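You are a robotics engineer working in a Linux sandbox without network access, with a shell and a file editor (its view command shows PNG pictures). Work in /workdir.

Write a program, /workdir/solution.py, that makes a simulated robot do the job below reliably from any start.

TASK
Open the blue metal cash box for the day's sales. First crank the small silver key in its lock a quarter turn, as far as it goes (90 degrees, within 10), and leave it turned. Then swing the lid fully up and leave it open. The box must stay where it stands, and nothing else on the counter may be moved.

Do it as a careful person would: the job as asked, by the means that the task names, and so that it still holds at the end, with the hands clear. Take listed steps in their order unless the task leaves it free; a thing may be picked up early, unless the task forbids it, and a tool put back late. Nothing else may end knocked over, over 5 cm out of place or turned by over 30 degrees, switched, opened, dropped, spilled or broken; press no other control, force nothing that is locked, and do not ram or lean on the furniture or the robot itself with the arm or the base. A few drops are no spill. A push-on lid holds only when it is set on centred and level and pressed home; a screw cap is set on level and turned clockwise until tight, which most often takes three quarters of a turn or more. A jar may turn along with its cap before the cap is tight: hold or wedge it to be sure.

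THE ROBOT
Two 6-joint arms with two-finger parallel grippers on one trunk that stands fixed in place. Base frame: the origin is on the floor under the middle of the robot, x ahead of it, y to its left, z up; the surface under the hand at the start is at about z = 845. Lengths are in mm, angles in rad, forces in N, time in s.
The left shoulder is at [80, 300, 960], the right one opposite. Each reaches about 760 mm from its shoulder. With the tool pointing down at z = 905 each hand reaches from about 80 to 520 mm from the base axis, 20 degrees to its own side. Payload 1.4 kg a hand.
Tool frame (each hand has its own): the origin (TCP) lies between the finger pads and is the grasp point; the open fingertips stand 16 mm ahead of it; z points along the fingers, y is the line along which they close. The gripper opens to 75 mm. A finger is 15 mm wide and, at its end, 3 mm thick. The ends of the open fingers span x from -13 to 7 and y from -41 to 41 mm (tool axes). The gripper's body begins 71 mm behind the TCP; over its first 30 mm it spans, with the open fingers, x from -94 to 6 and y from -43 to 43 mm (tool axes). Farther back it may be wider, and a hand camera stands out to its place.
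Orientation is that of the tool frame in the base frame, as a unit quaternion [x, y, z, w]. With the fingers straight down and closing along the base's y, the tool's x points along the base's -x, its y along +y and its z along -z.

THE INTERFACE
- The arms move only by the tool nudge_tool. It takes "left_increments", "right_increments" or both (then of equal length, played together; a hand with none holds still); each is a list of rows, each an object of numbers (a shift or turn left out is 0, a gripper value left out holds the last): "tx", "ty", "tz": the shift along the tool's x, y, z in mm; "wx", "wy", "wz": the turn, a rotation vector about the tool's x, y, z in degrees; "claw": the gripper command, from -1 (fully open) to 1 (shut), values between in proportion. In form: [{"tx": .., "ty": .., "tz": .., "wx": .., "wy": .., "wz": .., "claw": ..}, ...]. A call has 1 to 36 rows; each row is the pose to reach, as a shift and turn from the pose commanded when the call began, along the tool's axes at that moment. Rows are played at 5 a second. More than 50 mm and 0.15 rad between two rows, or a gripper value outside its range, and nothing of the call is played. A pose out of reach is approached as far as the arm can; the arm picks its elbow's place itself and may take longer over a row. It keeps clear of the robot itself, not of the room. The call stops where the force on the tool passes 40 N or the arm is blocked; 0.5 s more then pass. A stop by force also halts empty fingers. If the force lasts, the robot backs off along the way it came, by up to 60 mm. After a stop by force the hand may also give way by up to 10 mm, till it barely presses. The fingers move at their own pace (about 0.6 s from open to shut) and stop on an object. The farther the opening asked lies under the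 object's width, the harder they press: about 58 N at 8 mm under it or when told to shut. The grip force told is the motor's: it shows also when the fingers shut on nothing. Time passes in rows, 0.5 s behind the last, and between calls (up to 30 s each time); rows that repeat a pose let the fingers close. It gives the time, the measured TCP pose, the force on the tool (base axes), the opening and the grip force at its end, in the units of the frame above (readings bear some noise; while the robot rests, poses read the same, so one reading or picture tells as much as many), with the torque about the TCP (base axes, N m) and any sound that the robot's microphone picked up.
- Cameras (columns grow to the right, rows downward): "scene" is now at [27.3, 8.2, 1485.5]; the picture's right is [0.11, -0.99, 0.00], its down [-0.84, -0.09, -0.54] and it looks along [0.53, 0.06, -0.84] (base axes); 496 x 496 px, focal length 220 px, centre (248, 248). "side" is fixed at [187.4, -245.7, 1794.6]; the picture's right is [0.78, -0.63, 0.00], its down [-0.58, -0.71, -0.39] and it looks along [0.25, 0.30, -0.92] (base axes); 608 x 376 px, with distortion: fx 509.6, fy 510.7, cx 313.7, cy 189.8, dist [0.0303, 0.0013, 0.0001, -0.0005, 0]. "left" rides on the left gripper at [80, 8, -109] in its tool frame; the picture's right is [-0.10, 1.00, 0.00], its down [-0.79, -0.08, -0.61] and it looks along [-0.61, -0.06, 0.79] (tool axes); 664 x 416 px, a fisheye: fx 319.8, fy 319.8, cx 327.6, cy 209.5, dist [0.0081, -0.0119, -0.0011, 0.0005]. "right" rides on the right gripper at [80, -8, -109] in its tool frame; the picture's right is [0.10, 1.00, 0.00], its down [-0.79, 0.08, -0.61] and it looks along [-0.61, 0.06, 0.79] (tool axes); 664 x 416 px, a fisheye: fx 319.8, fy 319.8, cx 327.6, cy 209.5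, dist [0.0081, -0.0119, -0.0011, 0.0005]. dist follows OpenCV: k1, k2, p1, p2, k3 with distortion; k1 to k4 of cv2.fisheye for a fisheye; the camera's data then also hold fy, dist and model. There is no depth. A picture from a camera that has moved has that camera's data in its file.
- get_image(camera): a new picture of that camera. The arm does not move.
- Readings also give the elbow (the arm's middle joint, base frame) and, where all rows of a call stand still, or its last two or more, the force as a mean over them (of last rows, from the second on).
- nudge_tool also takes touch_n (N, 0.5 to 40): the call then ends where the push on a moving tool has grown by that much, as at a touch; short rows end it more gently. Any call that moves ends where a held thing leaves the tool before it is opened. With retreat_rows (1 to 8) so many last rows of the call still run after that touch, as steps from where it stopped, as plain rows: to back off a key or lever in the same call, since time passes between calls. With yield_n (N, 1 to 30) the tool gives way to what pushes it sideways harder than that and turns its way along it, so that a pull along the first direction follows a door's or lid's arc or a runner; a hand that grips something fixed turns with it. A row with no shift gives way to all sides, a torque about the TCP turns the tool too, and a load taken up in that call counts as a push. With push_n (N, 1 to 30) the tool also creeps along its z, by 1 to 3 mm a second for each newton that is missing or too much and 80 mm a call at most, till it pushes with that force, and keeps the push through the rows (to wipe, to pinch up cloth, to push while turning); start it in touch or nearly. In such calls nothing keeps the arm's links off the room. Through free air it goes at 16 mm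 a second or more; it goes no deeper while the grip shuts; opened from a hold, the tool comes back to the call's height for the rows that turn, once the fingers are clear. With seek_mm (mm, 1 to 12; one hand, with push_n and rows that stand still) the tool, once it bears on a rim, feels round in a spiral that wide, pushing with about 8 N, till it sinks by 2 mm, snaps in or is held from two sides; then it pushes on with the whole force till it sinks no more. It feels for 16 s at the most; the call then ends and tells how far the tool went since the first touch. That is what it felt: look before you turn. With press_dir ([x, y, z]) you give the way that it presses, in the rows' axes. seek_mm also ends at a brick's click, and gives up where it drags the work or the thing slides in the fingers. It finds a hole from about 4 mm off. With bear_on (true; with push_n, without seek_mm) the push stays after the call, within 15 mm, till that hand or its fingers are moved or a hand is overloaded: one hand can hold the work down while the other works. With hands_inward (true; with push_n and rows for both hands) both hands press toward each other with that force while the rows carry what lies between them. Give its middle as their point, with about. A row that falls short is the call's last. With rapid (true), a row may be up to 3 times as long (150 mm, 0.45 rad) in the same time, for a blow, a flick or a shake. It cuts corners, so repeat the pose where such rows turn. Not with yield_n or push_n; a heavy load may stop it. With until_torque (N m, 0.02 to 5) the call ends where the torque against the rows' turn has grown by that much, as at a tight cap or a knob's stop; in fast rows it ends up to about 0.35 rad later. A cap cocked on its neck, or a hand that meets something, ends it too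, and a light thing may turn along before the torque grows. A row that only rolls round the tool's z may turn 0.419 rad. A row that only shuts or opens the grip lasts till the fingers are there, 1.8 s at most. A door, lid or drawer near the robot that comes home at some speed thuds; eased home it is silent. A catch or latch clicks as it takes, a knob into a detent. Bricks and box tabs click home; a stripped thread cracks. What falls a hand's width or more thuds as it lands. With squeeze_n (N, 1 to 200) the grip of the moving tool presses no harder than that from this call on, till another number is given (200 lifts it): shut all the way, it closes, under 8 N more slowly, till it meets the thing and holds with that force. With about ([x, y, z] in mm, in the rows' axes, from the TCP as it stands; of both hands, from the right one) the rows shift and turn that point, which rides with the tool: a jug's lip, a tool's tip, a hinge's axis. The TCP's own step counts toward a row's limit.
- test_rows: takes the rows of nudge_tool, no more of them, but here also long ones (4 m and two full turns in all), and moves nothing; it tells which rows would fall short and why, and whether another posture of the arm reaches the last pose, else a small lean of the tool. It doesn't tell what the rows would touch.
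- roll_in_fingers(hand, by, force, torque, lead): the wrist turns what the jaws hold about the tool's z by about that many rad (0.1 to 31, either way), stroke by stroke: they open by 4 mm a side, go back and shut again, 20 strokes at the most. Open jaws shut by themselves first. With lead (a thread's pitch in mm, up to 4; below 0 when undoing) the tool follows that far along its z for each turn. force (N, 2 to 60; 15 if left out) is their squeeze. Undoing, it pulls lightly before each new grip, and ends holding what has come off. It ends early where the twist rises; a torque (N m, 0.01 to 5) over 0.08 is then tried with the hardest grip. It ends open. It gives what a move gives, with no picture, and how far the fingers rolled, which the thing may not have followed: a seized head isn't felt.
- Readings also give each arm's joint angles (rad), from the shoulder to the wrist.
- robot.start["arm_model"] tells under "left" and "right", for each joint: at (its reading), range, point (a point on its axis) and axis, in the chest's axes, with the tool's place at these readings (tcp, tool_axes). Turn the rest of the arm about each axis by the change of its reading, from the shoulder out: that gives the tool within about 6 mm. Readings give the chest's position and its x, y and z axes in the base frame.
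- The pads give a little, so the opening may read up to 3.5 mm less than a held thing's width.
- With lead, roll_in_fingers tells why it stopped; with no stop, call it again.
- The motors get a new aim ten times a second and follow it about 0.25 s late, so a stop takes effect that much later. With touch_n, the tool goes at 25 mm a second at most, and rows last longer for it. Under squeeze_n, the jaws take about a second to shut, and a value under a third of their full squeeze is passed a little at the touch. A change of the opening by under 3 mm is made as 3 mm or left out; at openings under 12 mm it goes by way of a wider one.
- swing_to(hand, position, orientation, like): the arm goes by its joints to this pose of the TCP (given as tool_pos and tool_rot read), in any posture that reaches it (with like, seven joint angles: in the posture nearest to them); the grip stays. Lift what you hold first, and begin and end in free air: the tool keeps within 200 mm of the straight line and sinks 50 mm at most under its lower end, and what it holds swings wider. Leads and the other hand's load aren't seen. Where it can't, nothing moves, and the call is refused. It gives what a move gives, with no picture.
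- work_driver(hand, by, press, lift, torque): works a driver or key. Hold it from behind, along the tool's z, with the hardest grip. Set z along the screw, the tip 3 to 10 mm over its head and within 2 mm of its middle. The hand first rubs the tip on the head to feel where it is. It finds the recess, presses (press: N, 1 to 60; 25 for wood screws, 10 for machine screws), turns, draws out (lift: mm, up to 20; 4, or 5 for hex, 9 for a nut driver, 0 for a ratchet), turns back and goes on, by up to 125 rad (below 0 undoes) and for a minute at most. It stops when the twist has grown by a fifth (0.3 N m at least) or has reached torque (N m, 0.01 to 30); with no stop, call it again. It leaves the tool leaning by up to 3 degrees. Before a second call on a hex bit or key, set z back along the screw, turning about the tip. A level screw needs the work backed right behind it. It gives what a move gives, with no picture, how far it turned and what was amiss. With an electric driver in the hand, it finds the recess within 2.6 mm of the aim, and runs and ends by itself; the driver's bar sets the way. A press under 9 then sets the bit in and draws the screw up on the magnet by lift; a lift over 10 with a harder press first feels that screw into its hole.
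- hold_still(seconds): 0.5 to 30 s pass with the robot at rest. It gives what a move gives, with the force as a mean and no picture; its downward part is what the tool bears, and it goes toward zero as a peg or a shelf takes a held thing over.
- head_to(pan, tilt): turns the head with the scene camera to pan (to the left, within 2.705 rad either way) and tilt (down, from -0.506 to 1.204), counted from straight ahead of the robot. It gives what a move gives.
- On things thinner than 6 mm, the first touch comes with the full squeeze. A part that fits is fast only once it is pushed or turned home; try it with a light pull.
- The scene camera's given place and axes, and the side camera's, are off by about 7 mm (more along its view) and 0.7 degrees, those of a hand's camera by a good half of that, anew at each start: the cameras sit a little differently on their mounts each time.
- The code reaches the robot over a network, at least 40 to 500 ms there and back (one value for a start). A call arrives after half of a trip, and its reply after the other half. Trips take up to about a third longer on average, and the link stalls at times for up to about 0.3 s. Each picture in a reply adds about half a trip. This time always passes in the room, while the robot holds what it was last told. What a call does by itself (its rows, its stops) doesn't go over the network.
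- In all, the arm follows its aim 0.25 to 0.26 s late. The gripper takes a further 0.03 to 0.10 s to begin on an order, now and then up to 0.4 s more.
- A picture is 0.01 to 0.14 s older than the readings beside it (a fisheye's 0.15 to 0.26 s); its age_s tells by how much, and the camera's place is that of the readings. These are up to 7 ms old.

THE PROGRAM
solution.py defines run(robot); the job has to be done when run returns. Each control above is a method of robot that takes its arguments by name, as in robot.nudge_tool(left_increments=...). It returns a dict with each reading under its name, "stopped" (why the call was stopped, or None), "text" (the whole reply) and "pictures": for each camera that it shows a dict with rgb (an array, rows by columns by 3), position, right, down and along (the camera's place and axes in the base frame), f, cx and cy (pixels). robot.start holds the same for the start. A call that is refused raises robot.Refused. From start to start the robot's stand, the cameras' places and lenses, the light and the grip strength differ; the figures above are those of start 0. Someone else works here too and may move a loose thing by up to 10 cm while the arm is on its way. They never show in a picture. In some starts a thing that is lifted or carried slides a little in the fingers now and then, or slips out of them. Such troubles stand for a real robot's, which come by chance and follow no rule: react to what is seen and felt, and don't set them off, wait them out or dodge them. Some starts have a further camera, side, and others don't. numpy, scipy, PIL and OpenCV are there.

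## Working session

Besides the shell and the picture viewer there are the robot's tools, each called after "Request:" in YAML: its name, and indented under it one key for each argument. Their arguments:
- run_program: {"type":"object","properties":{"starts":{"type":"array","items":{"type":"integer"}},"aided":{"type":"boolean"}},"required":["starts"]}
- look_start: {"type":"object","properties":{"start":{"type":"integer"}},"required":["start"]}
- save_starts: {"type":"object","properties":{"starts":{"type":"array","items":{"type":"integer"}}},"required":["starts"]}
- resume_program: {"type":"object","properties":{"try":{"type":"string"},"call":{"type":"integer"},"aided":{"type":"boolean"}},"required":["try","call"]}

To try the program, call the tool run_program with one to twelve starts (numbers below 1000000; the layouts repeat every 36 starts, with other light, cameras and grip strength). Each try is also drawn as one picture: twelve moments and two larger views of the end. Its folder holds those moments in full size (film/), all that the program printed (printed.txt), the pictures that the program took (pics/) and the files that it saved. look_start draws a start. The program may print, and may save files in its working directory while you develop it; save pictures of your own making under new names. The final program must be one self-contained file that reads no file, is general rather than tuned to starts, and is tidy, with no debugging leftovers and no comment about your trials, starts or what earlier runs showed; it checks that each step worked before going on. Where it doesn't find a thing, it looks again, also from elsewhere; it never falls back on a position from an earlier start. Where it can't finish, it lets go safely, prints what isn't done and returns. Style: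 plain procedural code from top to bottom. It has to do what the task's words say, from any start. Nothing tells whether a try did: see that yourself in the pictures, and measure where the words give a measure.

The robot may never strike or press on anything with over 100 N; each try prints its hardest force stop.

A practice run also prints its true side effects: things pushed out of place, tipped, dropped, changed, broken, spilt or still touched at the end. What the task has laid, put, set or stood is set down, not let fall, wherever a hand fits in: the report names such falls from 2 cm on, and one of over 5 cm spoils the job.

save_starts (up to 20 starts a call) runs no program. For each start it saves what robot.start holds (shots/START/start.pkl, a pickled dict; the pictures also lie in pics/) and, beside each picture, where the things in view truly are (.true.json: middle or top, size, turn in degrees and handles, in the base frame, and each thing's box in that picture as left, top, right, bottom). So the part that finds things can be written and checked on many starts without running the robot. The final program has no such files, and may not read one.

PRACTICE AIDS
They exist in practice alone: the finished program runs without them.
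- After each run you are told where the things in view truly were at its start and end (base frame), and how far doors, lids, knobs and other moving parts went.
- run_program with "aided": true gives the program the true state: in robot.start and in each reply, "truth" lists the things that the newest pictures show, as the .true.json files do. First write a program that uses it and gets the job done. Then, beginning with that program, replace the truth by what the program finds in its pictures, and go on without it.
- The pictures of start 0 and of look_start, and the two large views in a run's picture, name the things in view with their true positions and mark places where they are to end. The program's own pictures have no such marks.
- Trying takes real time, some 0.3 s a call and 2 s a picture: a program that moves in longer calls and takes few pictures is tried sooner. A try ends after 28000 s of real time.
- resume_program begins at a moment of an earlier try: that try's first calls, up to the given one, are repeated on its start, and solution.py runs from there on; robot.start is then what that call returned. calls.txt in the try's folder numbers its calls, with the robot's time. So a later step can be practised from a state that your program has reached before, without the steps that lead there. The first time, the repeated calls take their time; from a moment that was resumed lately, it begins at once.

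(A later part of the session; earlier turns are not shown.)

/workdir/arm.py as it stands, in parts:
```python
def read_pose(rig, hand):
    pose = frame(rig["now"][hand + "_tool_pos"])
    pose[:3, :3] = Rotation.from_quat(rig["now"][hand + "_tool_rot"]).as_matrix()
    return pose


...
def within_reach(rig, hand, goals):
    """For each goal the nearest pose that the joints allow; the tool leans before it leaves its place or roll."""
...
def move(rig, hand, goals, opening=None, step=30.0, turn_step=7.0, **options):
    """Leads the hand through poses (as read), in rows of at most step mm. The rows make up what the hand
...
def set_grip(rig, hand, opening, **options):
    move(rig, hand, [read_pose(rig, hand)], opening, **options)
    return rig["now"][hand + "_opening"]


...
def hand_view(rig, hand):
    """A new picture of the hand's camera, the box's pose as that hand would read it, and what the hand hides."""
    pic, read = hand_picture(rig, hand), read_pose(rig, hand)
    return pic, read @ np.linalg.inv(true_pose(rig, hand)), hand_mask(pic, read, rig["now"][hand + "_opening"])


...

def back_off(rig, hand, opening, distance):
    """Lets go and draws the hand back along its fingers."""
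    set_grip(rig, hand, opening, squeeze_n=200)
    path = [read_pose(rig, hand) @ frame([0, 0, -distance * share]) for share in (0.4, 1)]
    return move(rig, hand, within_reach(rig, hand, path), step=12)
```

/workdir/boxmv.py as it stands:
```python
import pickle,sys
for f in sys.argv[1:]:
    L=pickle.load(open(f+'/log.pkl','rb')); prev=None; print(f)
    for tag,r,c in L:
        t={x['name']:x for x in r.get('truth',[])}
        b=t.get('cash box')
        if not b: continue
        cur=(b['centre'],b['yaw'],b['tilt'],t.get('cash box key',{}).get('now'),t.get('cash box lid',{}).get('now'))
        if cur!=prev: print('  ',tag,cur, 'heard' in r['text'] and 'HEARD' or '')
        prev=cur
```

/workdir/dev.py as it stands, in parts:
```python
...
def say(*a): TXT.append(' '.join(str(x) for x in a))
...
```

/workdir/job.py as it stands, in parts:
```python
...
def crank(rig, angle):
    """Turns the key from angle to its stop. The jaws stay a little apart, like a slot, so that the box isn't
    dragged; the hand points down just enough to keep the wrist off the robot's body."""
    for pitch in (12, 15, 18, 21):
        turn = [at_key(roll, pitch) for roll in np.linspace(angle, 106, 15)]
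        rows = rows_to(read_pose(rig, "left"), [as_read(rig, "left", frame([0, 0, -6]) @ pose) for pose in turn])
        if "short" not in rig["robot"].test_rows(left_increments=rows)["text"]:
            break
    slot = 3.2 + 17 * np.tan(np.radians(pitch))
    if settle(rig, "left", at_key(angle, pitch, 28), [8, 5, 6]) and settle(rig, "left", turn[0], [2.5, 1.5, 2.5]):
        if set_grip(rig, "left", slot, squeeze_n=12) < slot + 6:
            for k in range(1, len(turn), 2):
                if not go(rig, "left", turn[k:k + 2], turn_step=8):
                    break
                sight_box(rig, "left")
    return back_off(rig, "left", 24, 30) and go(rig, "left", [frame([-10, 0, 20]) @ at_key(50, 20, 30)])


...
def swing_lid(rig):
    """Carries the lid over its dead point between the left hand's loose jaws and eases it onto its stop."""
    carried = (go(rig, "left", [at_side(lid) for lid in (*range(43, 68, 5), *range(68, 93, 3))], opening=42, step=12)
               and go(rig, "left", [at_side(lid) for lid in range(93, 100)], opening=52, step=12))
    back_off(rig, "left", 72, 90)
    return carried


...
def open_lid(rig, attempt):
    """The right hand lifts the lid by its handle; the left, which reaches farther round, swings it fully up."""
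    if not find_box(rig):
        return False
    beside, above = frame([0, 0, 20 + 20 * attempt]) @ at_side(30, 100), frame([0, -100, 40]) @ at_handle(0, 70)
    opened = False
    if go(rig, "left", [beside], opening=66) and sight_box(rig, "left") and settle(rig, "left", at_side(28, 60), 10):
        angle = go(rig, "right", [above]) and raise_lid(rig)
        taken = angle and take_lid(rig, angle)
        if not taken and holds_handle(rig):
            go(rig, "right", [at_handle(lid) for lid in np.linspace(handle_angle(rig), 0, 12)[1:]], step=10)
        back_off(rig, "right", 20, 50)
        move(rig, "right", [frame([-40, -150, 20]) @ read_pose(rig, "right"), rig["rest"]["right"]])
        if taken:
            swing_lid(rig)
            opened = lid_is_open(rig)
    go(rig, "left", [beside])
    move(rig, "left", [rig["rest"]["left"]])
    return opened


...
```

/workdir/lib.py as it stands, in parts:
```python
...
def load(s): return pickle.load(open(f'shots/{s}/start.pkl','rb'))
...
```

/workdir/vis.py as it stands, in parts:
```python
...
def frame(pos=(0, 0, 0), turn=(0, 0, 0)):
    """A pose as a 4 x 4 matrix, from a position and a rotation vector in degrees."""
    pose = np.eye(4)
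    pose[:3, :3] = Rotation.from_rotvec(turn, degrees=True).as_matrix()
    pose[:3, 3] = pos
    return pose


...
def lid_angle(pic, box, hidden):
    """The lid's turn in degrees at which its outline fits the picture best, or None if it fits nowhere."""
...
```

```bash
cd /workdir && cat > lg.sh <<'E'
#!/bin/bash
# lg.sh folder from to
cut -c1-250 $1/log.txt | sed -n "$2,$3p" | sed 's/ q \[[^]]*\]//; s/crank<turn_key/crank/; s/raise_lid<open_lid/raise/; s/\.0, /,/g; s/  */ /g'
E
chmod +x lg.sh; python boxmv.py runs/011_start1 runs/011_start3 | cut -c1-80; ./lg.sh runs/011_start1 5 75; grep -h -E "^(key|lid|open)|FAILED|False" runs/011_*/log.txt | cut -c1-150
```

```text
runs/011_start1
   1:move ([468.0, 0.0, 873.0], -90.0, 0, -0.0, -0.0) 
   23:move ([468.0, 0.0, 873.0], -90.0, 0, 1.6, -0.0) 
   25:move ([468.0, 0.0, 873.0], -90.0, 0, 17.9, -0.0) 
   26:hand_view ([468.0, 0.0, 873.0], -90.0, 0, 18.0, -0.0) 
   27:move ([468.0, 0.0, 873.0], -90.0, 0, 33.4, -0.0) 
   29:move ([468.0, 0.0, 873.0], -90.0, 0, 48.9, -0.0) 
   31:move ([468.0, 0.0, 873.0], -90.0, 0, 73.7, -0.0) 
   52:move ([468.0, 0.0, 873.0], -90.0, 0, 75.7, -0.0) 
   53:hand_view ([468.0, 0.0, 873.0], -90.0, 0, 75.8, -0.0) 
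   54:move ([468.0, 0.0, 873.0], -90.0, 0, 80.0, -0.0) 
   56:move ([468.0, 0.0, 873.0], -90.0, 0, 85.3, -0.0) 
   58:move ([468.0, 0.0, 873.0], -90.0, 0, 89.2, -0.0) 
   59:hand_view ([468.0, 0.0, 873.0], -90.0, 0, 89.3, -0.0) 
   60:move ([468.0, 0.0, 873.0], -90.0, 0, 90.0, -0.0) 
   65:move ([467.0, 0.0, 873.0], -90.0, 0, 90.0, -0.0) 
   84:move ([468.0, 0.0, 873.0], -90.0, 0, 90.0, -0.0) 
   86:move ([469.0, 0.0, 873.0], -90.0, 0, 90.0, 2.1) 
   87:move ([470.0, -1.0, 873.0], -89.0, 0, 90.0, 10.2) 
   88:move ([470.0, -1.0, 873.0], -89.0, 0, 90.0, 18.5) 
   89:move ([470.0, -1.0, 873.0], -89.0, 0, 90.0, 25.2) 
   91:move ([470.0, -1.0, 873.0], -89.0, 0, 90.0, 25.3) 
   92:move ([470.0, -1.0, 873.0], -89.0, 0, 90.0, 25.4) 
   93:move ([470.0, -1.0, 873.0], -89.0, 0, 90.0, 26.3) 
   94:move ([470.0, -1.0, 873.0], -89.0, 0, 90.0, 24.9) 
   95:move ([470.0, -1.0, 873.0], -89.0, 0, 90.0, 24.6) 
   96:move ([470.0, -1.0, 873.0], -89.0, 0, 90.0, 87.0) 
   97:move ([470.0, -1.0, 873.0], -89.0, 0, 90.0, 100.0) 
runs/011_start3
   1:move ([468.0, -50.0, 873.0], -90.0, 0, -0.0, -0.0) 
   21:move ([468.0, -50.0, 873.0], -90.0, 0, 0.2, -0.0) 
   23:move ([468.0, -48.0, 873.0], -92.0, 0, 29.8, -0.0) 
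   25:move ([468.0, -48.0, 873.0], -92.0, 0, 33.9, -0.0) 
   27:move ([468.0, -48.0, 873.0], -92.0, 0, 59.4, -0.0) 
   29:move ([468.0, -48.0, 873.0], -92.0, 0, 71.6, -0.0) 
   31:move ([468.0, -48.0, 873.0], -92.0, 0, 87.0, -0.0) 
   33:move ([468.0, -48.0, 873.0], -92.0, 0, 90.0, -0.0) 
   36:move ([467.0, -48.0, 873.0], -92.0, 0, 90.0, -0.0) 
   55:move ([468.0, -48.0, 873.0], -92.0, 0, 90.0, -0.0) 
   57:move ([469.0, -48.0, 873.0], -92.0, 0, 90.0, 1.3) 
   58:move ([472.0, -49.0, 873.0], -91.0, 0, 90.0, 8.3) 
   59:move ([472.0, -49.0, 873.0], -91.0, 0, 90.0, 18.7) 
   60:move ([472.0, -49.0, 873.0], -91.0, 0, 90.0, 24.1) 
   63:move ([472.0, -49.0, 873.0], -91.0, 0, 90.0, 24.2) 
   64:move ([472.0, -49.0, 873.0], -91.0, 0, 90.0, 21.8) 
   65:move ([472.0, -49.0, 873.0], -91.0, 0, 90.0, 21.5) 
   66:move ([472.0, -49.0, 873.0], -91.0, 0, 90.0, 21.4) 
   67:move ([472.0, -48.0, 873.0], -91.0, 0, 90.0, 86.1) 
   68:move ([472.0, -49.0, 873.0], -91.0, 0, 90.0, 100.0) 
#8 10.0 turn_key l true [-153.5 3.9 135.2] miss [ 3.4 -3.9 -0.2] [-0.2 -0.1 0.6] F [-1.3 2.9 -1.3] o 75.0 0.1 key=-0.0 lid=-0.0 box=[468,0,-90.0] 
 sight l True [0.35, 0.97] true [-178.6 -12.8 151.5] z [ -5.6 -46. ] roll -8.9 err [-25.1 -16.7 16.3] [-9. -3.4 2.1] key=-0.0 lid=-0.0 box=[468,0,-90.0]
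#10 12.1 turn_key l true [-141.9 -6.4 85.3] miss [-3. 6.5 -5.3] [1.3 0.2 0.2] F [-0.1 -2.3 1.7] o 29.6 0.1 key=-0.0 lid=-0.0 box=[468,0,-90.0] 
 sight l True [1,1.0] true [-146.1 2.2 89.7] z [ -2.9 -25.4] roll -2.5 err [-29.3 -8.1 20.7] [-10.3 -2.5 0.3] key=-0.0 lid=-0.0 box=[468,0,-90.0]
key -2.0
#14 15.0 settle<crank l true [-139.3 2.7 39.1] miss [-0.8 -2.7 -0.5] [-0.2 0.2 -0.1] F [ 1.3 -0.9 1. ] o 29.6 0.0 key=-0.0 lid=-0.0 box=[468,0,-90.0] 
 sight l True [0.97, 0.97] true [-142.3 10.7 40.5] z [ -1. -10.8] roll 0.0 err [-32.3 -0.1 22.1] [-10.5 -3.4 -0.9] key=-0.0 lid=-0.0 box=[468,0,-90.0]
#16 16.6 settle<crank l true [-141.4 2.2 37.7] miss [ 1.3 -2.2 0.9] [-0.6 0.3 0.1] F [0.2 2.4 1.7] o 29.6 0.1 key=-0.0 lid=-0.0 box=[468,0,-90.0] 
 sight l True [0.97, 0.97] true [-141.5 1. 36.1] z [ 0.2 -11.6] roll 0.5 err [-32.4 -1.3 20.5] [-10.5 -3.5 -0.9] key=-0.0 lid=-0.0 box=[468,0,-90.0]
#18 18.4 settle<crank l true [-114.4 1.9 31.6] miss [ 1.7 -1.9 1.1] [-0.4 -0.3 -0.3] F [-1.7 2. 2. ] o 29.6 0.1 key=-0.0 lid=-0.0 box=[468,0,-90.0] 
 sight l True [0.97, 0.97] true [-115.2 0.8 34.1] z [ 0.2 -11.9] roll 0.4 err [-33.2 -2.4 23. ] [-10.5 -3.9 -1. ] key=-0.0 lid=-0.0 box=[468,0,-90.0]
#20 19.8 settle<crank l true [-113.4 -0.4 32.7] miss [0.8 0.3 0. ] [-0.2 0.1 -0.1] F [-1.8 2. 2.3] o 29.6 0.1 key=-0.0 lid=-0.0 box=[468,0,-90.0] 
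 sight l True [0.95, 0.95] true [-113.6 0.2 32.5] z [ 0.1 -12. ] roll 0.3 err [-33.4 -1.9 22.8] [-10.5 -3.8 -1.1] key=-0.0 lid=-0.0 box=[468,0,-90.0]
#22 22.9 set_grip<crank l true [-112. -0.3 32.4] miss [-1.6 0.5 0.1] [ 0.1 -0.1 0.1] F [-0.5 0.7 0.8] o 6.7 0.1 key=-0.0 lid=-0.0 box=[468,0,-90.0] 
#23 24.2 crank l true [-110.4 -0.3 35.3] miss [-2.2 1.4 -2.4] [ 1.7 0.4 -0.2] F [-0.1 2.1 0.5] o 6.9 1.2 key=1.6 lid=-0.0 box=[468,0,-90.0] 
 sight l True [1,1.0] true [-108.8 3. 34.2] z [ -0.6 -12.3] roll 13.6 err [-31.8 1.4 21.7] [-10. -3.1 -1.6] key=1.6 lid=-0.0 box=[468,0,-90.0]
#25 26.1 crank l true [-109.6 3. 37. ] miss [-3. -1. -3.7] [ 0.3 0.5 -0.6] F [0.1 3.1 2.4] o 7.1 1.7 key=17.9 lid=-0.0 box=[468,0,-90.0] 
 sight l True [0.95, 1.0] true [-109.5 4. 34.3] z [ 0.5 -11.4] roll 29.1 err [-31.7 2.4 19. ] [-10.3 -3.3 -1.6] key=18.0 lid=-0.0 box=[468,0,-90.0]
#27 27.9 crank l true [-112.1 4.9 35.9] miss [-0.3 -2. -2. ] [-0.1 0.6 -0.9] F [0.6 3.6 3.2] o 7.1 1.7 key=33.4 lid=-0.0 box=[468,0,-90.0] 
 sight l True [0.85, 0.85] true [-112.1 4.9 32.9] z [ 1.6 -11.2] roll 44.7 err [-31.7 2.5 16. ] [-10.3 -3.8 -1. ] key=33.4 lid=-0.0 box=[468,0,-90.0]
#29 29.7 crank l true [-112. 4.8 34.7] miss [-0.3 -1.3 -0. ] [-0.4 0. -0.1] F [-0.1 4.6 3. ] o 7.3 3.0 key=48.9 lid=-0.0 box=[468,0,-90.0] 
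 sight l True [0.5, 0.5] true [-114.9 6.9 33.2] z [ 0.6 -12.2] roll 60.1 err [-34.6 4.6 14.5] [-10.6 -3.6 -0.5] key=48.9 lid=-0.0 box=[468,0,-90.0]
#31 31.7 crank l true [-113.9 6.5 36.8] miss [ 1.8 -2.7 -1.1] [-0.5 0.5 -0.8] F [ 0. -1.4 -0.5] o 6.3 0.2 key=73.7 lid=-0.0 box=[468,0,-90.0] FAILED stopped in row 3 (left hand): the held thing left t
#32 33.0 set_grip<back_off<crank l true [-113.9 6.4 35.7] miss [0. 0.1 1.1] [-0.2 -0.3 0.2] F [ 1.4 -0.5 -1.9] o 24.4 0.1 key=73.7 lid=-0.0 box=[468,0,-90.0] 
#33 34.7 back_off<crank l true [-141.3 3.2 39.9] miss [-1.5 1.3 3.7] [-0.1 -0.5 0.5] F [ 1.1 -1.2 -2.6] o 24.4 0.0 key=73.7 lid=-0.0 box=[468,0,-90.0] 
#34 36.4 crank l true [-153.6 4. 64.7] miss [ 3. -1. 0.9] [-0.7 0.5 -0.3] F [ 0. -5.3 -1. ] o 24.4 0.1 key=73.7 lid=-0.0 box=[468,0,-90.0] 
#35 38.9 turn_key l true [-144.6 -1.5 83.3] miss [-0.4 1.6 -3.3] [0.3 0.3 0.1] F [ 1.3 -3.9 -0.9] o 30.2 0.1 key=73.7 lid=-0.0 box=[468,0,-90.0] 
 sight l True [0.94, 0.94] true [-141.2 -16.1 86.7] z [ 0.2 -25.6] roll -0.1 err [-31.2 -9.9 17.9] [-10.3 -2.8 -0.1] key=73.7 lid=-0.0 box=[468,0,-90.0]
key 74.0
#39 42.7 settle<crank l true [-137.8 5.1 45.1] miss [-1.6 -1.2 -3.7] [ 1.5 -0.2 -0.1] F [-0.5 -0.6 1.9] o 30.2 0.0 key=73.7 lid=-0.0 box=[468,0,-90.0] 
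 sight l True [0.75, 0.79] true [-142.9 20.5 39.8] z [ -0.6 -11.6] roll 71.7 err [-36.3 5.5 12.6] [-10.9 -3.4 -0.3] key=73.7 lid=-0.0 box=[468,0,-90.0]
#41 44.3 settle<crank l true [-141.2 4.9 40.1] miss [ 1.7 -1.1 1.3] [-0. 0.2 0.3] F [-0.7 2.5 2.3] o 30.2 0.1 key=73.7 lid=-0.0 box=[468,0,-90.0] 
 sight l True [0.86, 0.83] true [-141.1 4.4 39.6] z [ -0.2 -12.2] roll 73.8 err [-36.2 5.1 12.1] [-10.9 -2.9 -0.3] key=73.7 lid=-0.0 box=[468,0,-90.0]
#43 46.1 settle<crank l true [-114.9 4.7 34.4] miss [ 2.8 -0.9 1.1] [-0.8 -0.4 -0.5] F [-1.9 2.4 1.8] o 30.2 0.1 key=73.7 lid=-0.0 box=[468,0,-90.0] 
 sight l True [0.79, 0.79] true [-115.9 4. 37. ] z [ 0.3 -12.7] roll 74.6 err [-37.2 4.4 14.7] [-10.7 -2.6 -0.6] key=73.7 lid=-0.0 box=[468,0,-90.0]
#45 47.6 settle<crank l true [-110.9 1.8 38.3] miss [-1.2 2.1 -2.7] [0.4 0.2 0.1] F [-1.5 -0.2 2.8] o 30.2 0.2 key=73.7 lid=-0.0 box=[468,0,-90.0] 
 sight l True [0.79, 0.79] true [-110.9 2.3 39.1] z [ -0.2 -12.1] roll 73.4 err [-37.3 5. 15.5] [-10.6 -2.4 -0.7] key=73.7 lid=-0.0 box=[468,0,-90.0]
#47 49.0 settle<crank l true [-110.9 2.4 35.3] miss [-1.1 1.5 0.2] [ 0.5 -0. 0.1] F [-0.6 -0.9 1.9] o 30.2 0.0 key=73.7 lid=-0.0 box=[468,0,-90.0] 
 sight l True [0.81, 0.81] true [-111.5 3.1 35.5] z [ -0.5 -12.6] roll 73.2 err [-37.9 5.7 15.7] [-10.6 -1.7 -0.8] key=73.7 lid=-0.0 box=[468,0,-90.0]
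#49 51.8 set_grip<crank l true [-111.2 3.3 36.7] miss [-0.3 -0.1 -1.2] [-0.1 0.5 0.2] F [ 0.1 -1.1 2.4] o 6.5 0.0 key=73.7 lid=-0.0 box=[468,0,-90.0] 
#50 53.1 crank l true [-111.5 4.2 37. ] miss [-0.5 -0.3 -1.1] [ 0.3 -0.3 0.1] F [-0.6 1.3 2. ] o 6.7 0.3 key=73.7 lid=-0.0 box=[468,0,-90.0] 
 sight l True [0.89, 0.89] true [-110.2 5.6 36.9] z [ 0.1 -12.6] roll 78.0 err [-36.5 7. 15.6] [-10.7 -1.5 -0.5] key=73.7 lid=-0.0 box=[468,0,-90.0]
#52 54.8 crank l true [-110. 3.9 36.8] miss [-1.9 0.1 -0.6] [ 0.3 0.5 -0.3] F [-0.5 1. 2.2] o 6.9 1.9 key=75.7 lid=-0.0 box=[468,0,-90.0] 
 sight l True [0.89, 0.8] true [-110.2 5.8 36.9] z [ 0.1 -11.5] roll 82.7 err [-36.8 8.9 15.8] [-10.6 -1.5 -0.7] key=75.8 lid=-0.0 box=[468,0,-90.0]
#54 56.4 crank l true [-110.5 5.4 37.6] miss [-1.4 -1.4 -1.1] [ 0.6 0.4 -0.6] F [0.9 0. 1.9] o 6.9 2.1 key=80.0 lid=-0.0 box=[468,0,-90.0] 
 sight l True [0.82, 0.89] true [-109.9 6. 37.5] z [ 0.4 -12.4] roll 86.9 err [-36.2 9.5 15.6] [-10.7 -0.8 -0.9] key=80.0 lid=-0.0 box=[468,0,-90.0]
#56 58.0 crank l true [-109.7 5.2 37.7] miss [-2.1 -1.1 -0.8] [-0. -0.1 -0.3] F [2. 0.5 3.4] o 6.9 2.6 key=85.3 lid=-0.0 box=[468,0,-90.0] 
 sight l True [0.8, 0.78] true [-109.2 5.7 38.1] z [ 0.5 -12.6] roll 92.3 err [-35.7 10.1 16. ] [-10.6 -0.4 -0.6] key=85.3 lid=-0.0 box=[468,0,-90.0]
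#58 59.6 crank l true [-110.5 4.3 38.2] miss [-1.2 -0.3 -1.1] [-0.2 0.1 -0.3] F [3.3 0.7 2.3] o 6.9 2.5 key=89.2 lid=-0.0 box=[468,0,-90.0] 
 sight l True [0.83, 0.83] true [-110.2 4.8 38.1] z [ 0.9 -12. ] roll 97.4 err [-35.4 10.5 15.9] [-10.3 -0.3 -0.1] key=89.3 lid=-0.0 box=[468,0,-90.0]
#60 61.2 crank l true [-111. 4.4 37.7] miss [-0.7 -0.5 -0.2] [ 0.6 0.1 -0.1] F [3.3 1.6 4.6] o 7.3 4.1 key=90.0 lid=-0.0 box=[468,0,-90.0] 
 sight l True [0.92, 0.92] true [-111.8 5.7 38.4] z [ -0.4 -11.4] roll 100.8 err [-36.2 11.8 16.6] [-10.6 -0.8 -0.5] key=90.0 lid=-0.0 box=[468,0,-90.0]
#62 62.8 crank l true [-111.6 5.5 38.8] miss [-0. -1.6 -1.1] [ 1.8 0.5 -0.4] F [2.3 3.3 3.7] o 8.2 9.1 key=90.0 lid=-0.0 box=[468,0,-90.0] 
 sight l True [0.83, 0.83] true [-110.9 5.1 37.6] z [ 0.6 -11.2] roll 104.4 err [-35.5 11.5 15.4] [-10.5 -1.2 -0.1] key=90.0 lid=-0.0 box=[468,0,-90.0]
#64 64.4 set_grip<back_off<crank l true [-115. 0.7 36.5] miss [4.2 4.4 1.1] [-1.7 -0.5 1.1] F [-0.2 0.4 3.2] o 24.1 0.1 key=90.0 lid=-0.0 box=[468,0,-90.0] 
#65 65.9 back_off<crank l true [-140.6 1. 26.9] miss [-3.7 -1.4 16.1] [-3.2 -1.6 1.1] F [ 0.7 -0.9 -2.8] o 24.1 0.1 key=90.0 lid=-0.0 box=[467,0,-90.0] left hand out of reach, approached as far as t
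#66 68.6 crank l true [-154.1 4.8 66.2] miss [ 3.5 -1.8 -0.6] [-0.5 0. -0.5] F [ 0.7 0.3 -1.6] o 24.1 0.0 key=90.0 lid=-0.0 box=[467,0,-90.0] 
#67 71.1 turn_key l true [-143.2 -3.9 84.1] miss [-1.8 3.9 -4.1] [ 0.9 0.6 -0.1] F [ 0.3 -3.4 -0.2] o 30.2 0.1 key=90.0 lid=-0.0 box=[467,0,-90.0] 
 sight l True [0.12, 0.9] true [-139.7 -24.9 87.3] z [ -0.1 -23. ] roll -0.9 err [-32.1 -9.5 18.6] [-10.4 -2.6 -0.2] key=90.0 lid=-0.0 box=[467,0,-90.0]
key 90.0
#70 74.5 turn_key l true [-147.3 148. 156.9] miss [-2.7 2.1 -1.9] [ 0.1 0.3 -0.1] F [ 2.5 -1.6 1.1] o 30.2 0.0 key=90.0 lid=-0.0 box=[467,0,-90.0] 
#71 76.4 turn_key l true [-115. 291.6 175.4] miss [ 4.7 -5.3 0.6] [-0.2 -0.2 -0.3] F [-2.1 0.4 -1.2] o 30.2 0.1 key=90.0 lid=-0.0 box=[467,0,-90.0] 
#73 81.6 open_lid l true [-55.6 188.4 161.4] miss [-2.6 2. -2.8] [ 0.1 -0.5 0.2] F [-0.2 0.4 1.5] o 66.1 0.1 key=90.0 lid=-0.0 box=[467,0,-90.0] 
 sight l True [0.99, 0.99] true [-49.9 209.5 169.9] z [-51.7 -15.6] roll 91.9 err [-26.4 11.7 27.2] [-2. -5.2 -0.5] key=90.0 lid=-0.0 box=[467,0,-90.0]
#75 84.3 settle<open_lid l true [-39.3 158. 128.5] miss [ 0.7 -0.4 -0.3] [0. 0.3 0.7] F [0. 1. 2.3] o 66.1 0.0 key=90.0 lid=-0.0 box=[467,0,-90.0] 
 sight l True [0.95, 0.95] true [-45. 157.3 132.3] z [-55.8 -9.1] roll 84.0 err [-32. 11. 31.] [-2.9 -5.1 -0.5] key=90.0 lid=-0.0 box=[467,0,-90.0]
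#77 88.5 open_lid r true [ -65.8 -119.7 196.7] miss [-0.7 0.3 1.8] [ 0.4 -0.7 0.4] F [2.5 2.4 2.8] o 75.0 0.0 key=90.0 lid=-0.0 box=[467,0,-90.0] 
#78 90.1 raise r true [-69.1 -21.2 159.6] miss [ 2.6 1.7 -1.1] [-0.1 0.2 -0.6] F [-2.2 -3.1 -0.4] o 19.9 0.1 key=90.0 lid=-0.0 box=[467,0,-90.0] 
 sight r True [0.7, 0.7] true [-82.4 -20.5 164.9] z [ 15.7 -48.1] roll -91.4 err [-13.3 0.7 5.3] [-0.1 0.6 0.5] key=90.0 lid=-0.0 box=[467,0,-90.0]
#80 92.8 settle<raise_lid r true [-39.8 -7.2 127. ] miss [ 1.2 -0.6 -1.8] [-0.1 0.2 0.4] F [-0.1 -0.3 -0.6] o 19.9 0.0 key=90.0 lid=-0.0 box=[467,0,-90.0] 
 sight r True [0.85, 0.84] true [-37.4 -0.3 123.1] z [ 14.7 -47.2] roll -89.6 err [-10.9 7.6 1.4] [-0.3 0.3 0.5] key=90.0 lid=-0.0 box=[467,0,-90.0]
key -2.0
#31 31.7 crank<turn_key l true [-113.9    6.5   36.8] miss [ 1.8 -2.7 -1.1] [-0.5  0.5 -0.8] F [ 0.  -1.4 -0.5] o 6.3 0.2 q [ 64  39 122 -37 153 -56] 
key 74.0
key 90.0
lid 26.879054620436 26.0
open 100.0 110.0
key 0.0
key 90.0
lid 26.76286478997336 24.0
open 102.0 98.0
key -2.0
key 90.0
lid 26.546503252250908 24.0
open 102.0 104.0
key -2.0
key 90.0
lid 26.262229962062317 26.0
open 102.0 100.0
```

```bash
cd /workdir && python - <<'E'
import pickle,numpy as np,glob
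np.set_printoptions(precision=1,suppress=True)
L=pickle.load(open('runs/011_start1/log.pkl','rb'))
for tag,r,c in L[63:65]:
    print(tag,c['args']); print(r['text'][:700]); print()
st=pickle.load(open('runs/011_start1/start.pkl','rb')); print(np.degrees(st['arm_model']['left']['range']))
for f in sorted(glob.glob('runs/01*/log.pkl')):
    for tag,r,c in pickle.load(open(f,'rb')):
        if 'out of reach' in r['text'] or r.get('stopped'): print(f[5:15],tag,r['text'].split('\n')[0][:200])
E
grep -h -B1 "back_off<crank<" runs/01*/log.txt | cut -c1-200 | sed 's/  */ /g; s/<turn_key//'
```

```text
64:move {'left_increments': [{'tx': -5.684341886080802e-14, 'ty': -1.1368683772161603e-13, 'tz': 0.0, 'wx': 3.8224344666806905e-17, 'wy': 1.334181382141806e-16, 'wz': -1.1330534772086497e-15, 'claw': 0.36}, {'tx': -5.684341886080802e-14, 'ty': -1.1368683772161603e-13, 'tz': 0.0, 'wx': 3.8224344666806905e-17, 'wy': 1.334181382141806e-16, 'wz': -1.1330534772086497e-15, 'claw': 0.36}], 'squeeze_n': 200}
clock: 64.4
left_tool_pos: [383.9, -4.2, 866.1]
left_tool_rot: [0.66, 0.416, 0.536, 0.323]
left_ft_force: [-0.2, 0.4, 3.2]
left_mean force: [0.39, 0.76, 2.66]
left_wrist_torque: [-0.11, -0.11, 0.04]
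left_opening: 24.1
left_grasp_force: 0.1
left_joint angles: [1.143, 0.787, 0.0, 2.145, -0.85, 2.681, -1.571]
left_elbow: [146.2, 111.9, 1145.9]
right_tool_pos: [387.7, -353.2, 998.5]
right_tool_rot: [-0.001, 1.0, -0.004, 0.006]
right_ft_force: [0.1, 0.7, 0.5]
right_mean force: [-0.02, -0.08, -0.12]
right_wrist_torque: [-0.03, 0.03, 0.02]
right_opening: 75.0
right_grasp_force: 0.1
right_joint angles: [-0.138, 0.4, 0.0, 1.269, 1.461, 1.578, -0.14]
right_elbow: [182.0, -317.1, 1202.9]
left joints al

65:move {'left_increments': [{'tx': 1.3114913599565625e-08, 'ty': 1.6615331333014183e-09, 'tz': -6.000000007562676, 'wx': 1.7211201727046946e-07, 'wy': -3.7281030473779684e-08, 'wz': -7.556440170010929e-10}, {'tx': 2.6229940885968972e-08, 'ty': 3.3232936402782798e-09, 'tz': -12.000000015125437, 'wx': 3.442240345509263e-07, 'wy': -7.456205981863894e-08, 'wz': -1.5112866722423257e-09}, {'tx': 1.3315116120793391e-08, 'ty': 1.6165131455636583e-09, 'tz': -21.000000007660645, 'wx': 1.721880583966451e-07, 'wy': -3.728620908142382e-08, 'wz': -7.602236107616722e-10}, {'tx': 4.0023451219894923e-10, 'ty': -9.026734915096313e-11, 'tz': -30.000000000195854, 'wx': 1.520821406394792e-10, 'wy': -1.03590380473488e-11, 'wz': -9.161936109327891e-12}, {'tx': 4.0023451219894923e-10, 'ty': -9.026734915096313e-11, 'tz': -30.000000000195854, 'wx': 1.520821406394792e-10, 'wy': -1.03590380473488e-11, 'wz': -9.161936109327891e-12}]}
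clock: 65.9
left_tool_pos: [358.3, -3.4, 856.5]
left_tool_rot: [0.68, 0.399, 0.535, 0.304]
left_ft_force: [0.7, -0.9, -2.8]
left_wrist_torque: [-0.04, 0.01, -0.08]
left_opening: 24.1
left_grasp_force: 0.1
left_joint angles: [1.204, 0.775, 0.0, 2.182, -0.759, 2.714, -1.51]
left_elbow: [133.1, 109.0, 1149.0]
left hand out of reach, approached as far as the arm can: row 4 (row 4: the arm would meet the robot's body; short by 5.0 mm and 0.0 rad)
right_tool_pos: [387.7, -353.2, 998.5]
right_tool_rot: [-0.001, 1.0, -0.004, 0.006]
right_ft_force: [-0.2, 0.9, 0.4]
right_wrist_torque: [0.01, -0.01, 0.01]
right_opening: 75.0
right_grasp_force: 0.0
right_joint angles: [-0.138, 0.4, 0.0, 1.269, 1.461, 1

[[-148.  173.]
 [ -88.  118.]
 [   0.    0.]
 [   2.  175.]
 [ -88.   88.]
 [   2.  178.]
 [-118.  118.]]
010_start3 68:move clock: 76.8
011_start1 31:move clock: 31.7
011_start1 65:move clock: 65.9
011_start3 64:move clock: 74.8
011_start8 37:move clock: 49.7
#37 35.4 set_grip<back_off<crank l true [-114.4 1.6 34.4] miss [-0.6 6.6 2.9] [-0.4 -1. 2.2] F [0. 0.7 0.9] o 24.1 0.2 q [ 65 43 124 -45 150 -88] key=90.0 lid=-0.0 box=[468.0, 0.0, -90.0] 
#38 36.9 back_off<crank l true [-143.1 -0.9 37.4] miss [-0.2 2.2 4.9] [-0.3 -0.3 0.9] F [ 2.1 -1.4 -2.1] o 24.1 0.0 q [ 69 41 126 -41 153 -84] key=90.0 lid=-0.0 box=[468.0, 0.0, -90.0
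--
#37 39.9 set_grip<back_off<crank l true [-112.9 1.7 37.7] miss [-0.6 1.8 0.5] [-1.3 -0.4 0.7] F [-0.9 1.5 1. ] o 23.7 0.1 q [ 62 43 124 -58 149 -86] key=90.0 lid=-0.0 box=[518.0, 1.0, -90.0
#38 41.4 back_off<crank l true [-140. -0.9 39.7] miss [-2.3 3.4 3.1] [-0.9 -0.1 1. ] F [ 2.1 -2.8 -2.6] o 23.7 0.1 q [ 66 40 127 -56 151 -84] key=90.0 lid=-0.0 box=[518.0, 1.0, -90.0
--
#35 31.1 set_grip<back_off<crank l true [-116.3 2.9 37.7] miss [-0.5 1.2 0.4] [-1.6 -0.2 0.7] F [-2.3 2.2 1.8] o 23.7 0.0 q [ 71 43 118 -42 156 -81] key=90.0 lid=-0.0 box=[468.0, -47.0, -93
#36 32.4 back_off<crank l true [-141.5 2.9 33.7] miss [-4.2 0.7 9.9] [-1.8 -0.9 0.6] F [ 1.7 -1.7 -1.3] o 23.7 0.0 q [ 74 41 120 -35 158 -76] key=90.0 lid=-0.0 box=[468.0, -47.0, -93
--
#32 33.0 set_grip<back_off<crank l true [-113.9 6.4 35.7] miss [0. 0.1 1.1] [-0.2 -0.3 0.2] F [ 1.4 -0.5 -1.9] o 24.4 0.1 q [ 64 39 122 -36 153 -56] key=73.7 lid=-0.0 box=[468.0, 0.0, -90.0] 
#33 34.7 back_off<crank l true [-141.3 3.2 39.9] miss [-1.5 1.3 3.7] [-0.1 -0.5 0.5] F [ 1.1 -1.2 -2.6] o 24.4 0.0 q [ 68 36 124 -30 155 -50] key=73.7 lid=-0.0 box=[468.0, 0.0, -90.0
--
#64 64.4 set_grip<back_off<crank l true [-115. 0.7 36.5] miss [4.2 4.4 1.1] [-1.7 -0.5 1.1] F [-0.2 0.4 3.2] o 24.1 0.1 q [ 65 45 123 -49 154 -90] key=90.0 lid=-0.0 box=[468.0, 0.0, -90.0] 
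#65 65.9 back_off<crank l true [-140.6 1. 26.9] miss [-3.7 -1.4 16.1] [-3.2 -1.6 1.1] F [ 0.7 -0.9 -2.8] o 24.1 0.1 q [ 69 44 125 -43 156 -87] key=90.0 lid=-0.0 box=[467.0, 0.0, -90.0
--
#35 31.2 set_grip<back_off<crank l true [-115.5 0.7 35. ] miss [-0.5 2.4 1.1] [-1. -0.5 0.9] F [-0.7 0.2 2.2] o 24.1 0.0 q [ 71 45 117 -47 158 -83] key=90.0 lid=-0.0 box=[468.0, -48.0, -92
#36 32.8 back_off<crank l true [-143. 2. 28.3] miss [-2.1 -0.8 11.7] [-2.4 -1.1 0.5] F [ 1.8 -2.5 -3.4] o 24.1 0.0 q [ 75 43 119 -40 160 -78] key=90.0 lid=-0.0 box=[467.0, -48.0, -92
--
#37 49.7 set_grip<back_off<crank l true [-113.6 4.5 38.4] miss [-0.3 -1.4 -0.4] [ 1.7 0.4 -0.7] F [-0.7 0.1 0.8] o 24.1 0.1 q [ 63 43 121 -53 153 -80] key=90.0 lid=-0.0 box=[518.0, 0.0, -90.0
#38 51.7 back_off<crank l true [-142.2 -6.2 34.3] miss [-1.2 10.5 9. ] [-1. -0.3 0.3] F [ 2.9 -3.6 -3.8] o 24.1 0.0 q [ 68 42 121 -48 157 -76] key=90.0 lid=-0.0 box=[518.0, 0.0, -90.0
--
#35 32.9 set_grip<back_off<crank l true [-111.5 -0.7 38.3] miss [-1.1 2.8 -0.8] [-1.7 -0.4 1.2] F [-0.8 0.9 2.2] o 23.8 0.1 q [ 73 44 114 -38 160 -73] key=90.0 lid=-0.0 box=[468.0, -50.0, -90
#36 34.5 back_off<crank l true [-140.7 -3. 34.2] miss [-0.3 2.6 9.2] [-1.1 -0.8 1.2] F [ 1.3 -3.5 -2.1] o 23.8 0.0 q [ 77 42 115 -31 162 -67] key=90.0 lid=-0.0 box=[468.0, -50.0, -90
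```

```bash
cd /workdir && python - <<'E'
import pickle
L=pickle.load(open('runs/011_start8/log.pkl','rb'))
for l in L[36][1]['text'].split('\n'):
    if 'reach' in l or 'stop' in l: print(l)
s=open('arm.py').read()
a=s.index("def back_off")
s=s[:a]+'''def back_off(rig, hand, opening, distance, rise=0.0):
    """Lets go and draws the hand back along its fingers, aiming rise mm higher."""
    set_grip(rig, hand, opening, squeeze_n=200)
    path = [frame([0, 0, rise * share]) @ read_pose(rig, hand) @ frame([0, 0, -distance * share]) for share in (0.4, 1)]
    return move(rig, hand, within_reach(rig, hand, path), step=12)
'''
open('arm.py','w').write(s)
s=open('job.py').read()
s=s.replace('back_off(rig, "left", 24, 30) and','back_off(rig, "left", 30, 30, rise=8) and')
s=s.replace("""        if taken:
            swing_lid(rig)
""","""        if taken:
            say("mid", lid_angle(*hand_view(rig, "left")))
            swing_lid(rig)
""")
open('job.py','w').write(s)
E
cat vis.py arm.py job.py dev.py > solution.py
```

```text
left hand out of reach, approached as far as the arm can: row 1 (row 1: the arm can't take that pose from this posture; short by 0.0 mm and 0.087 rad)
```

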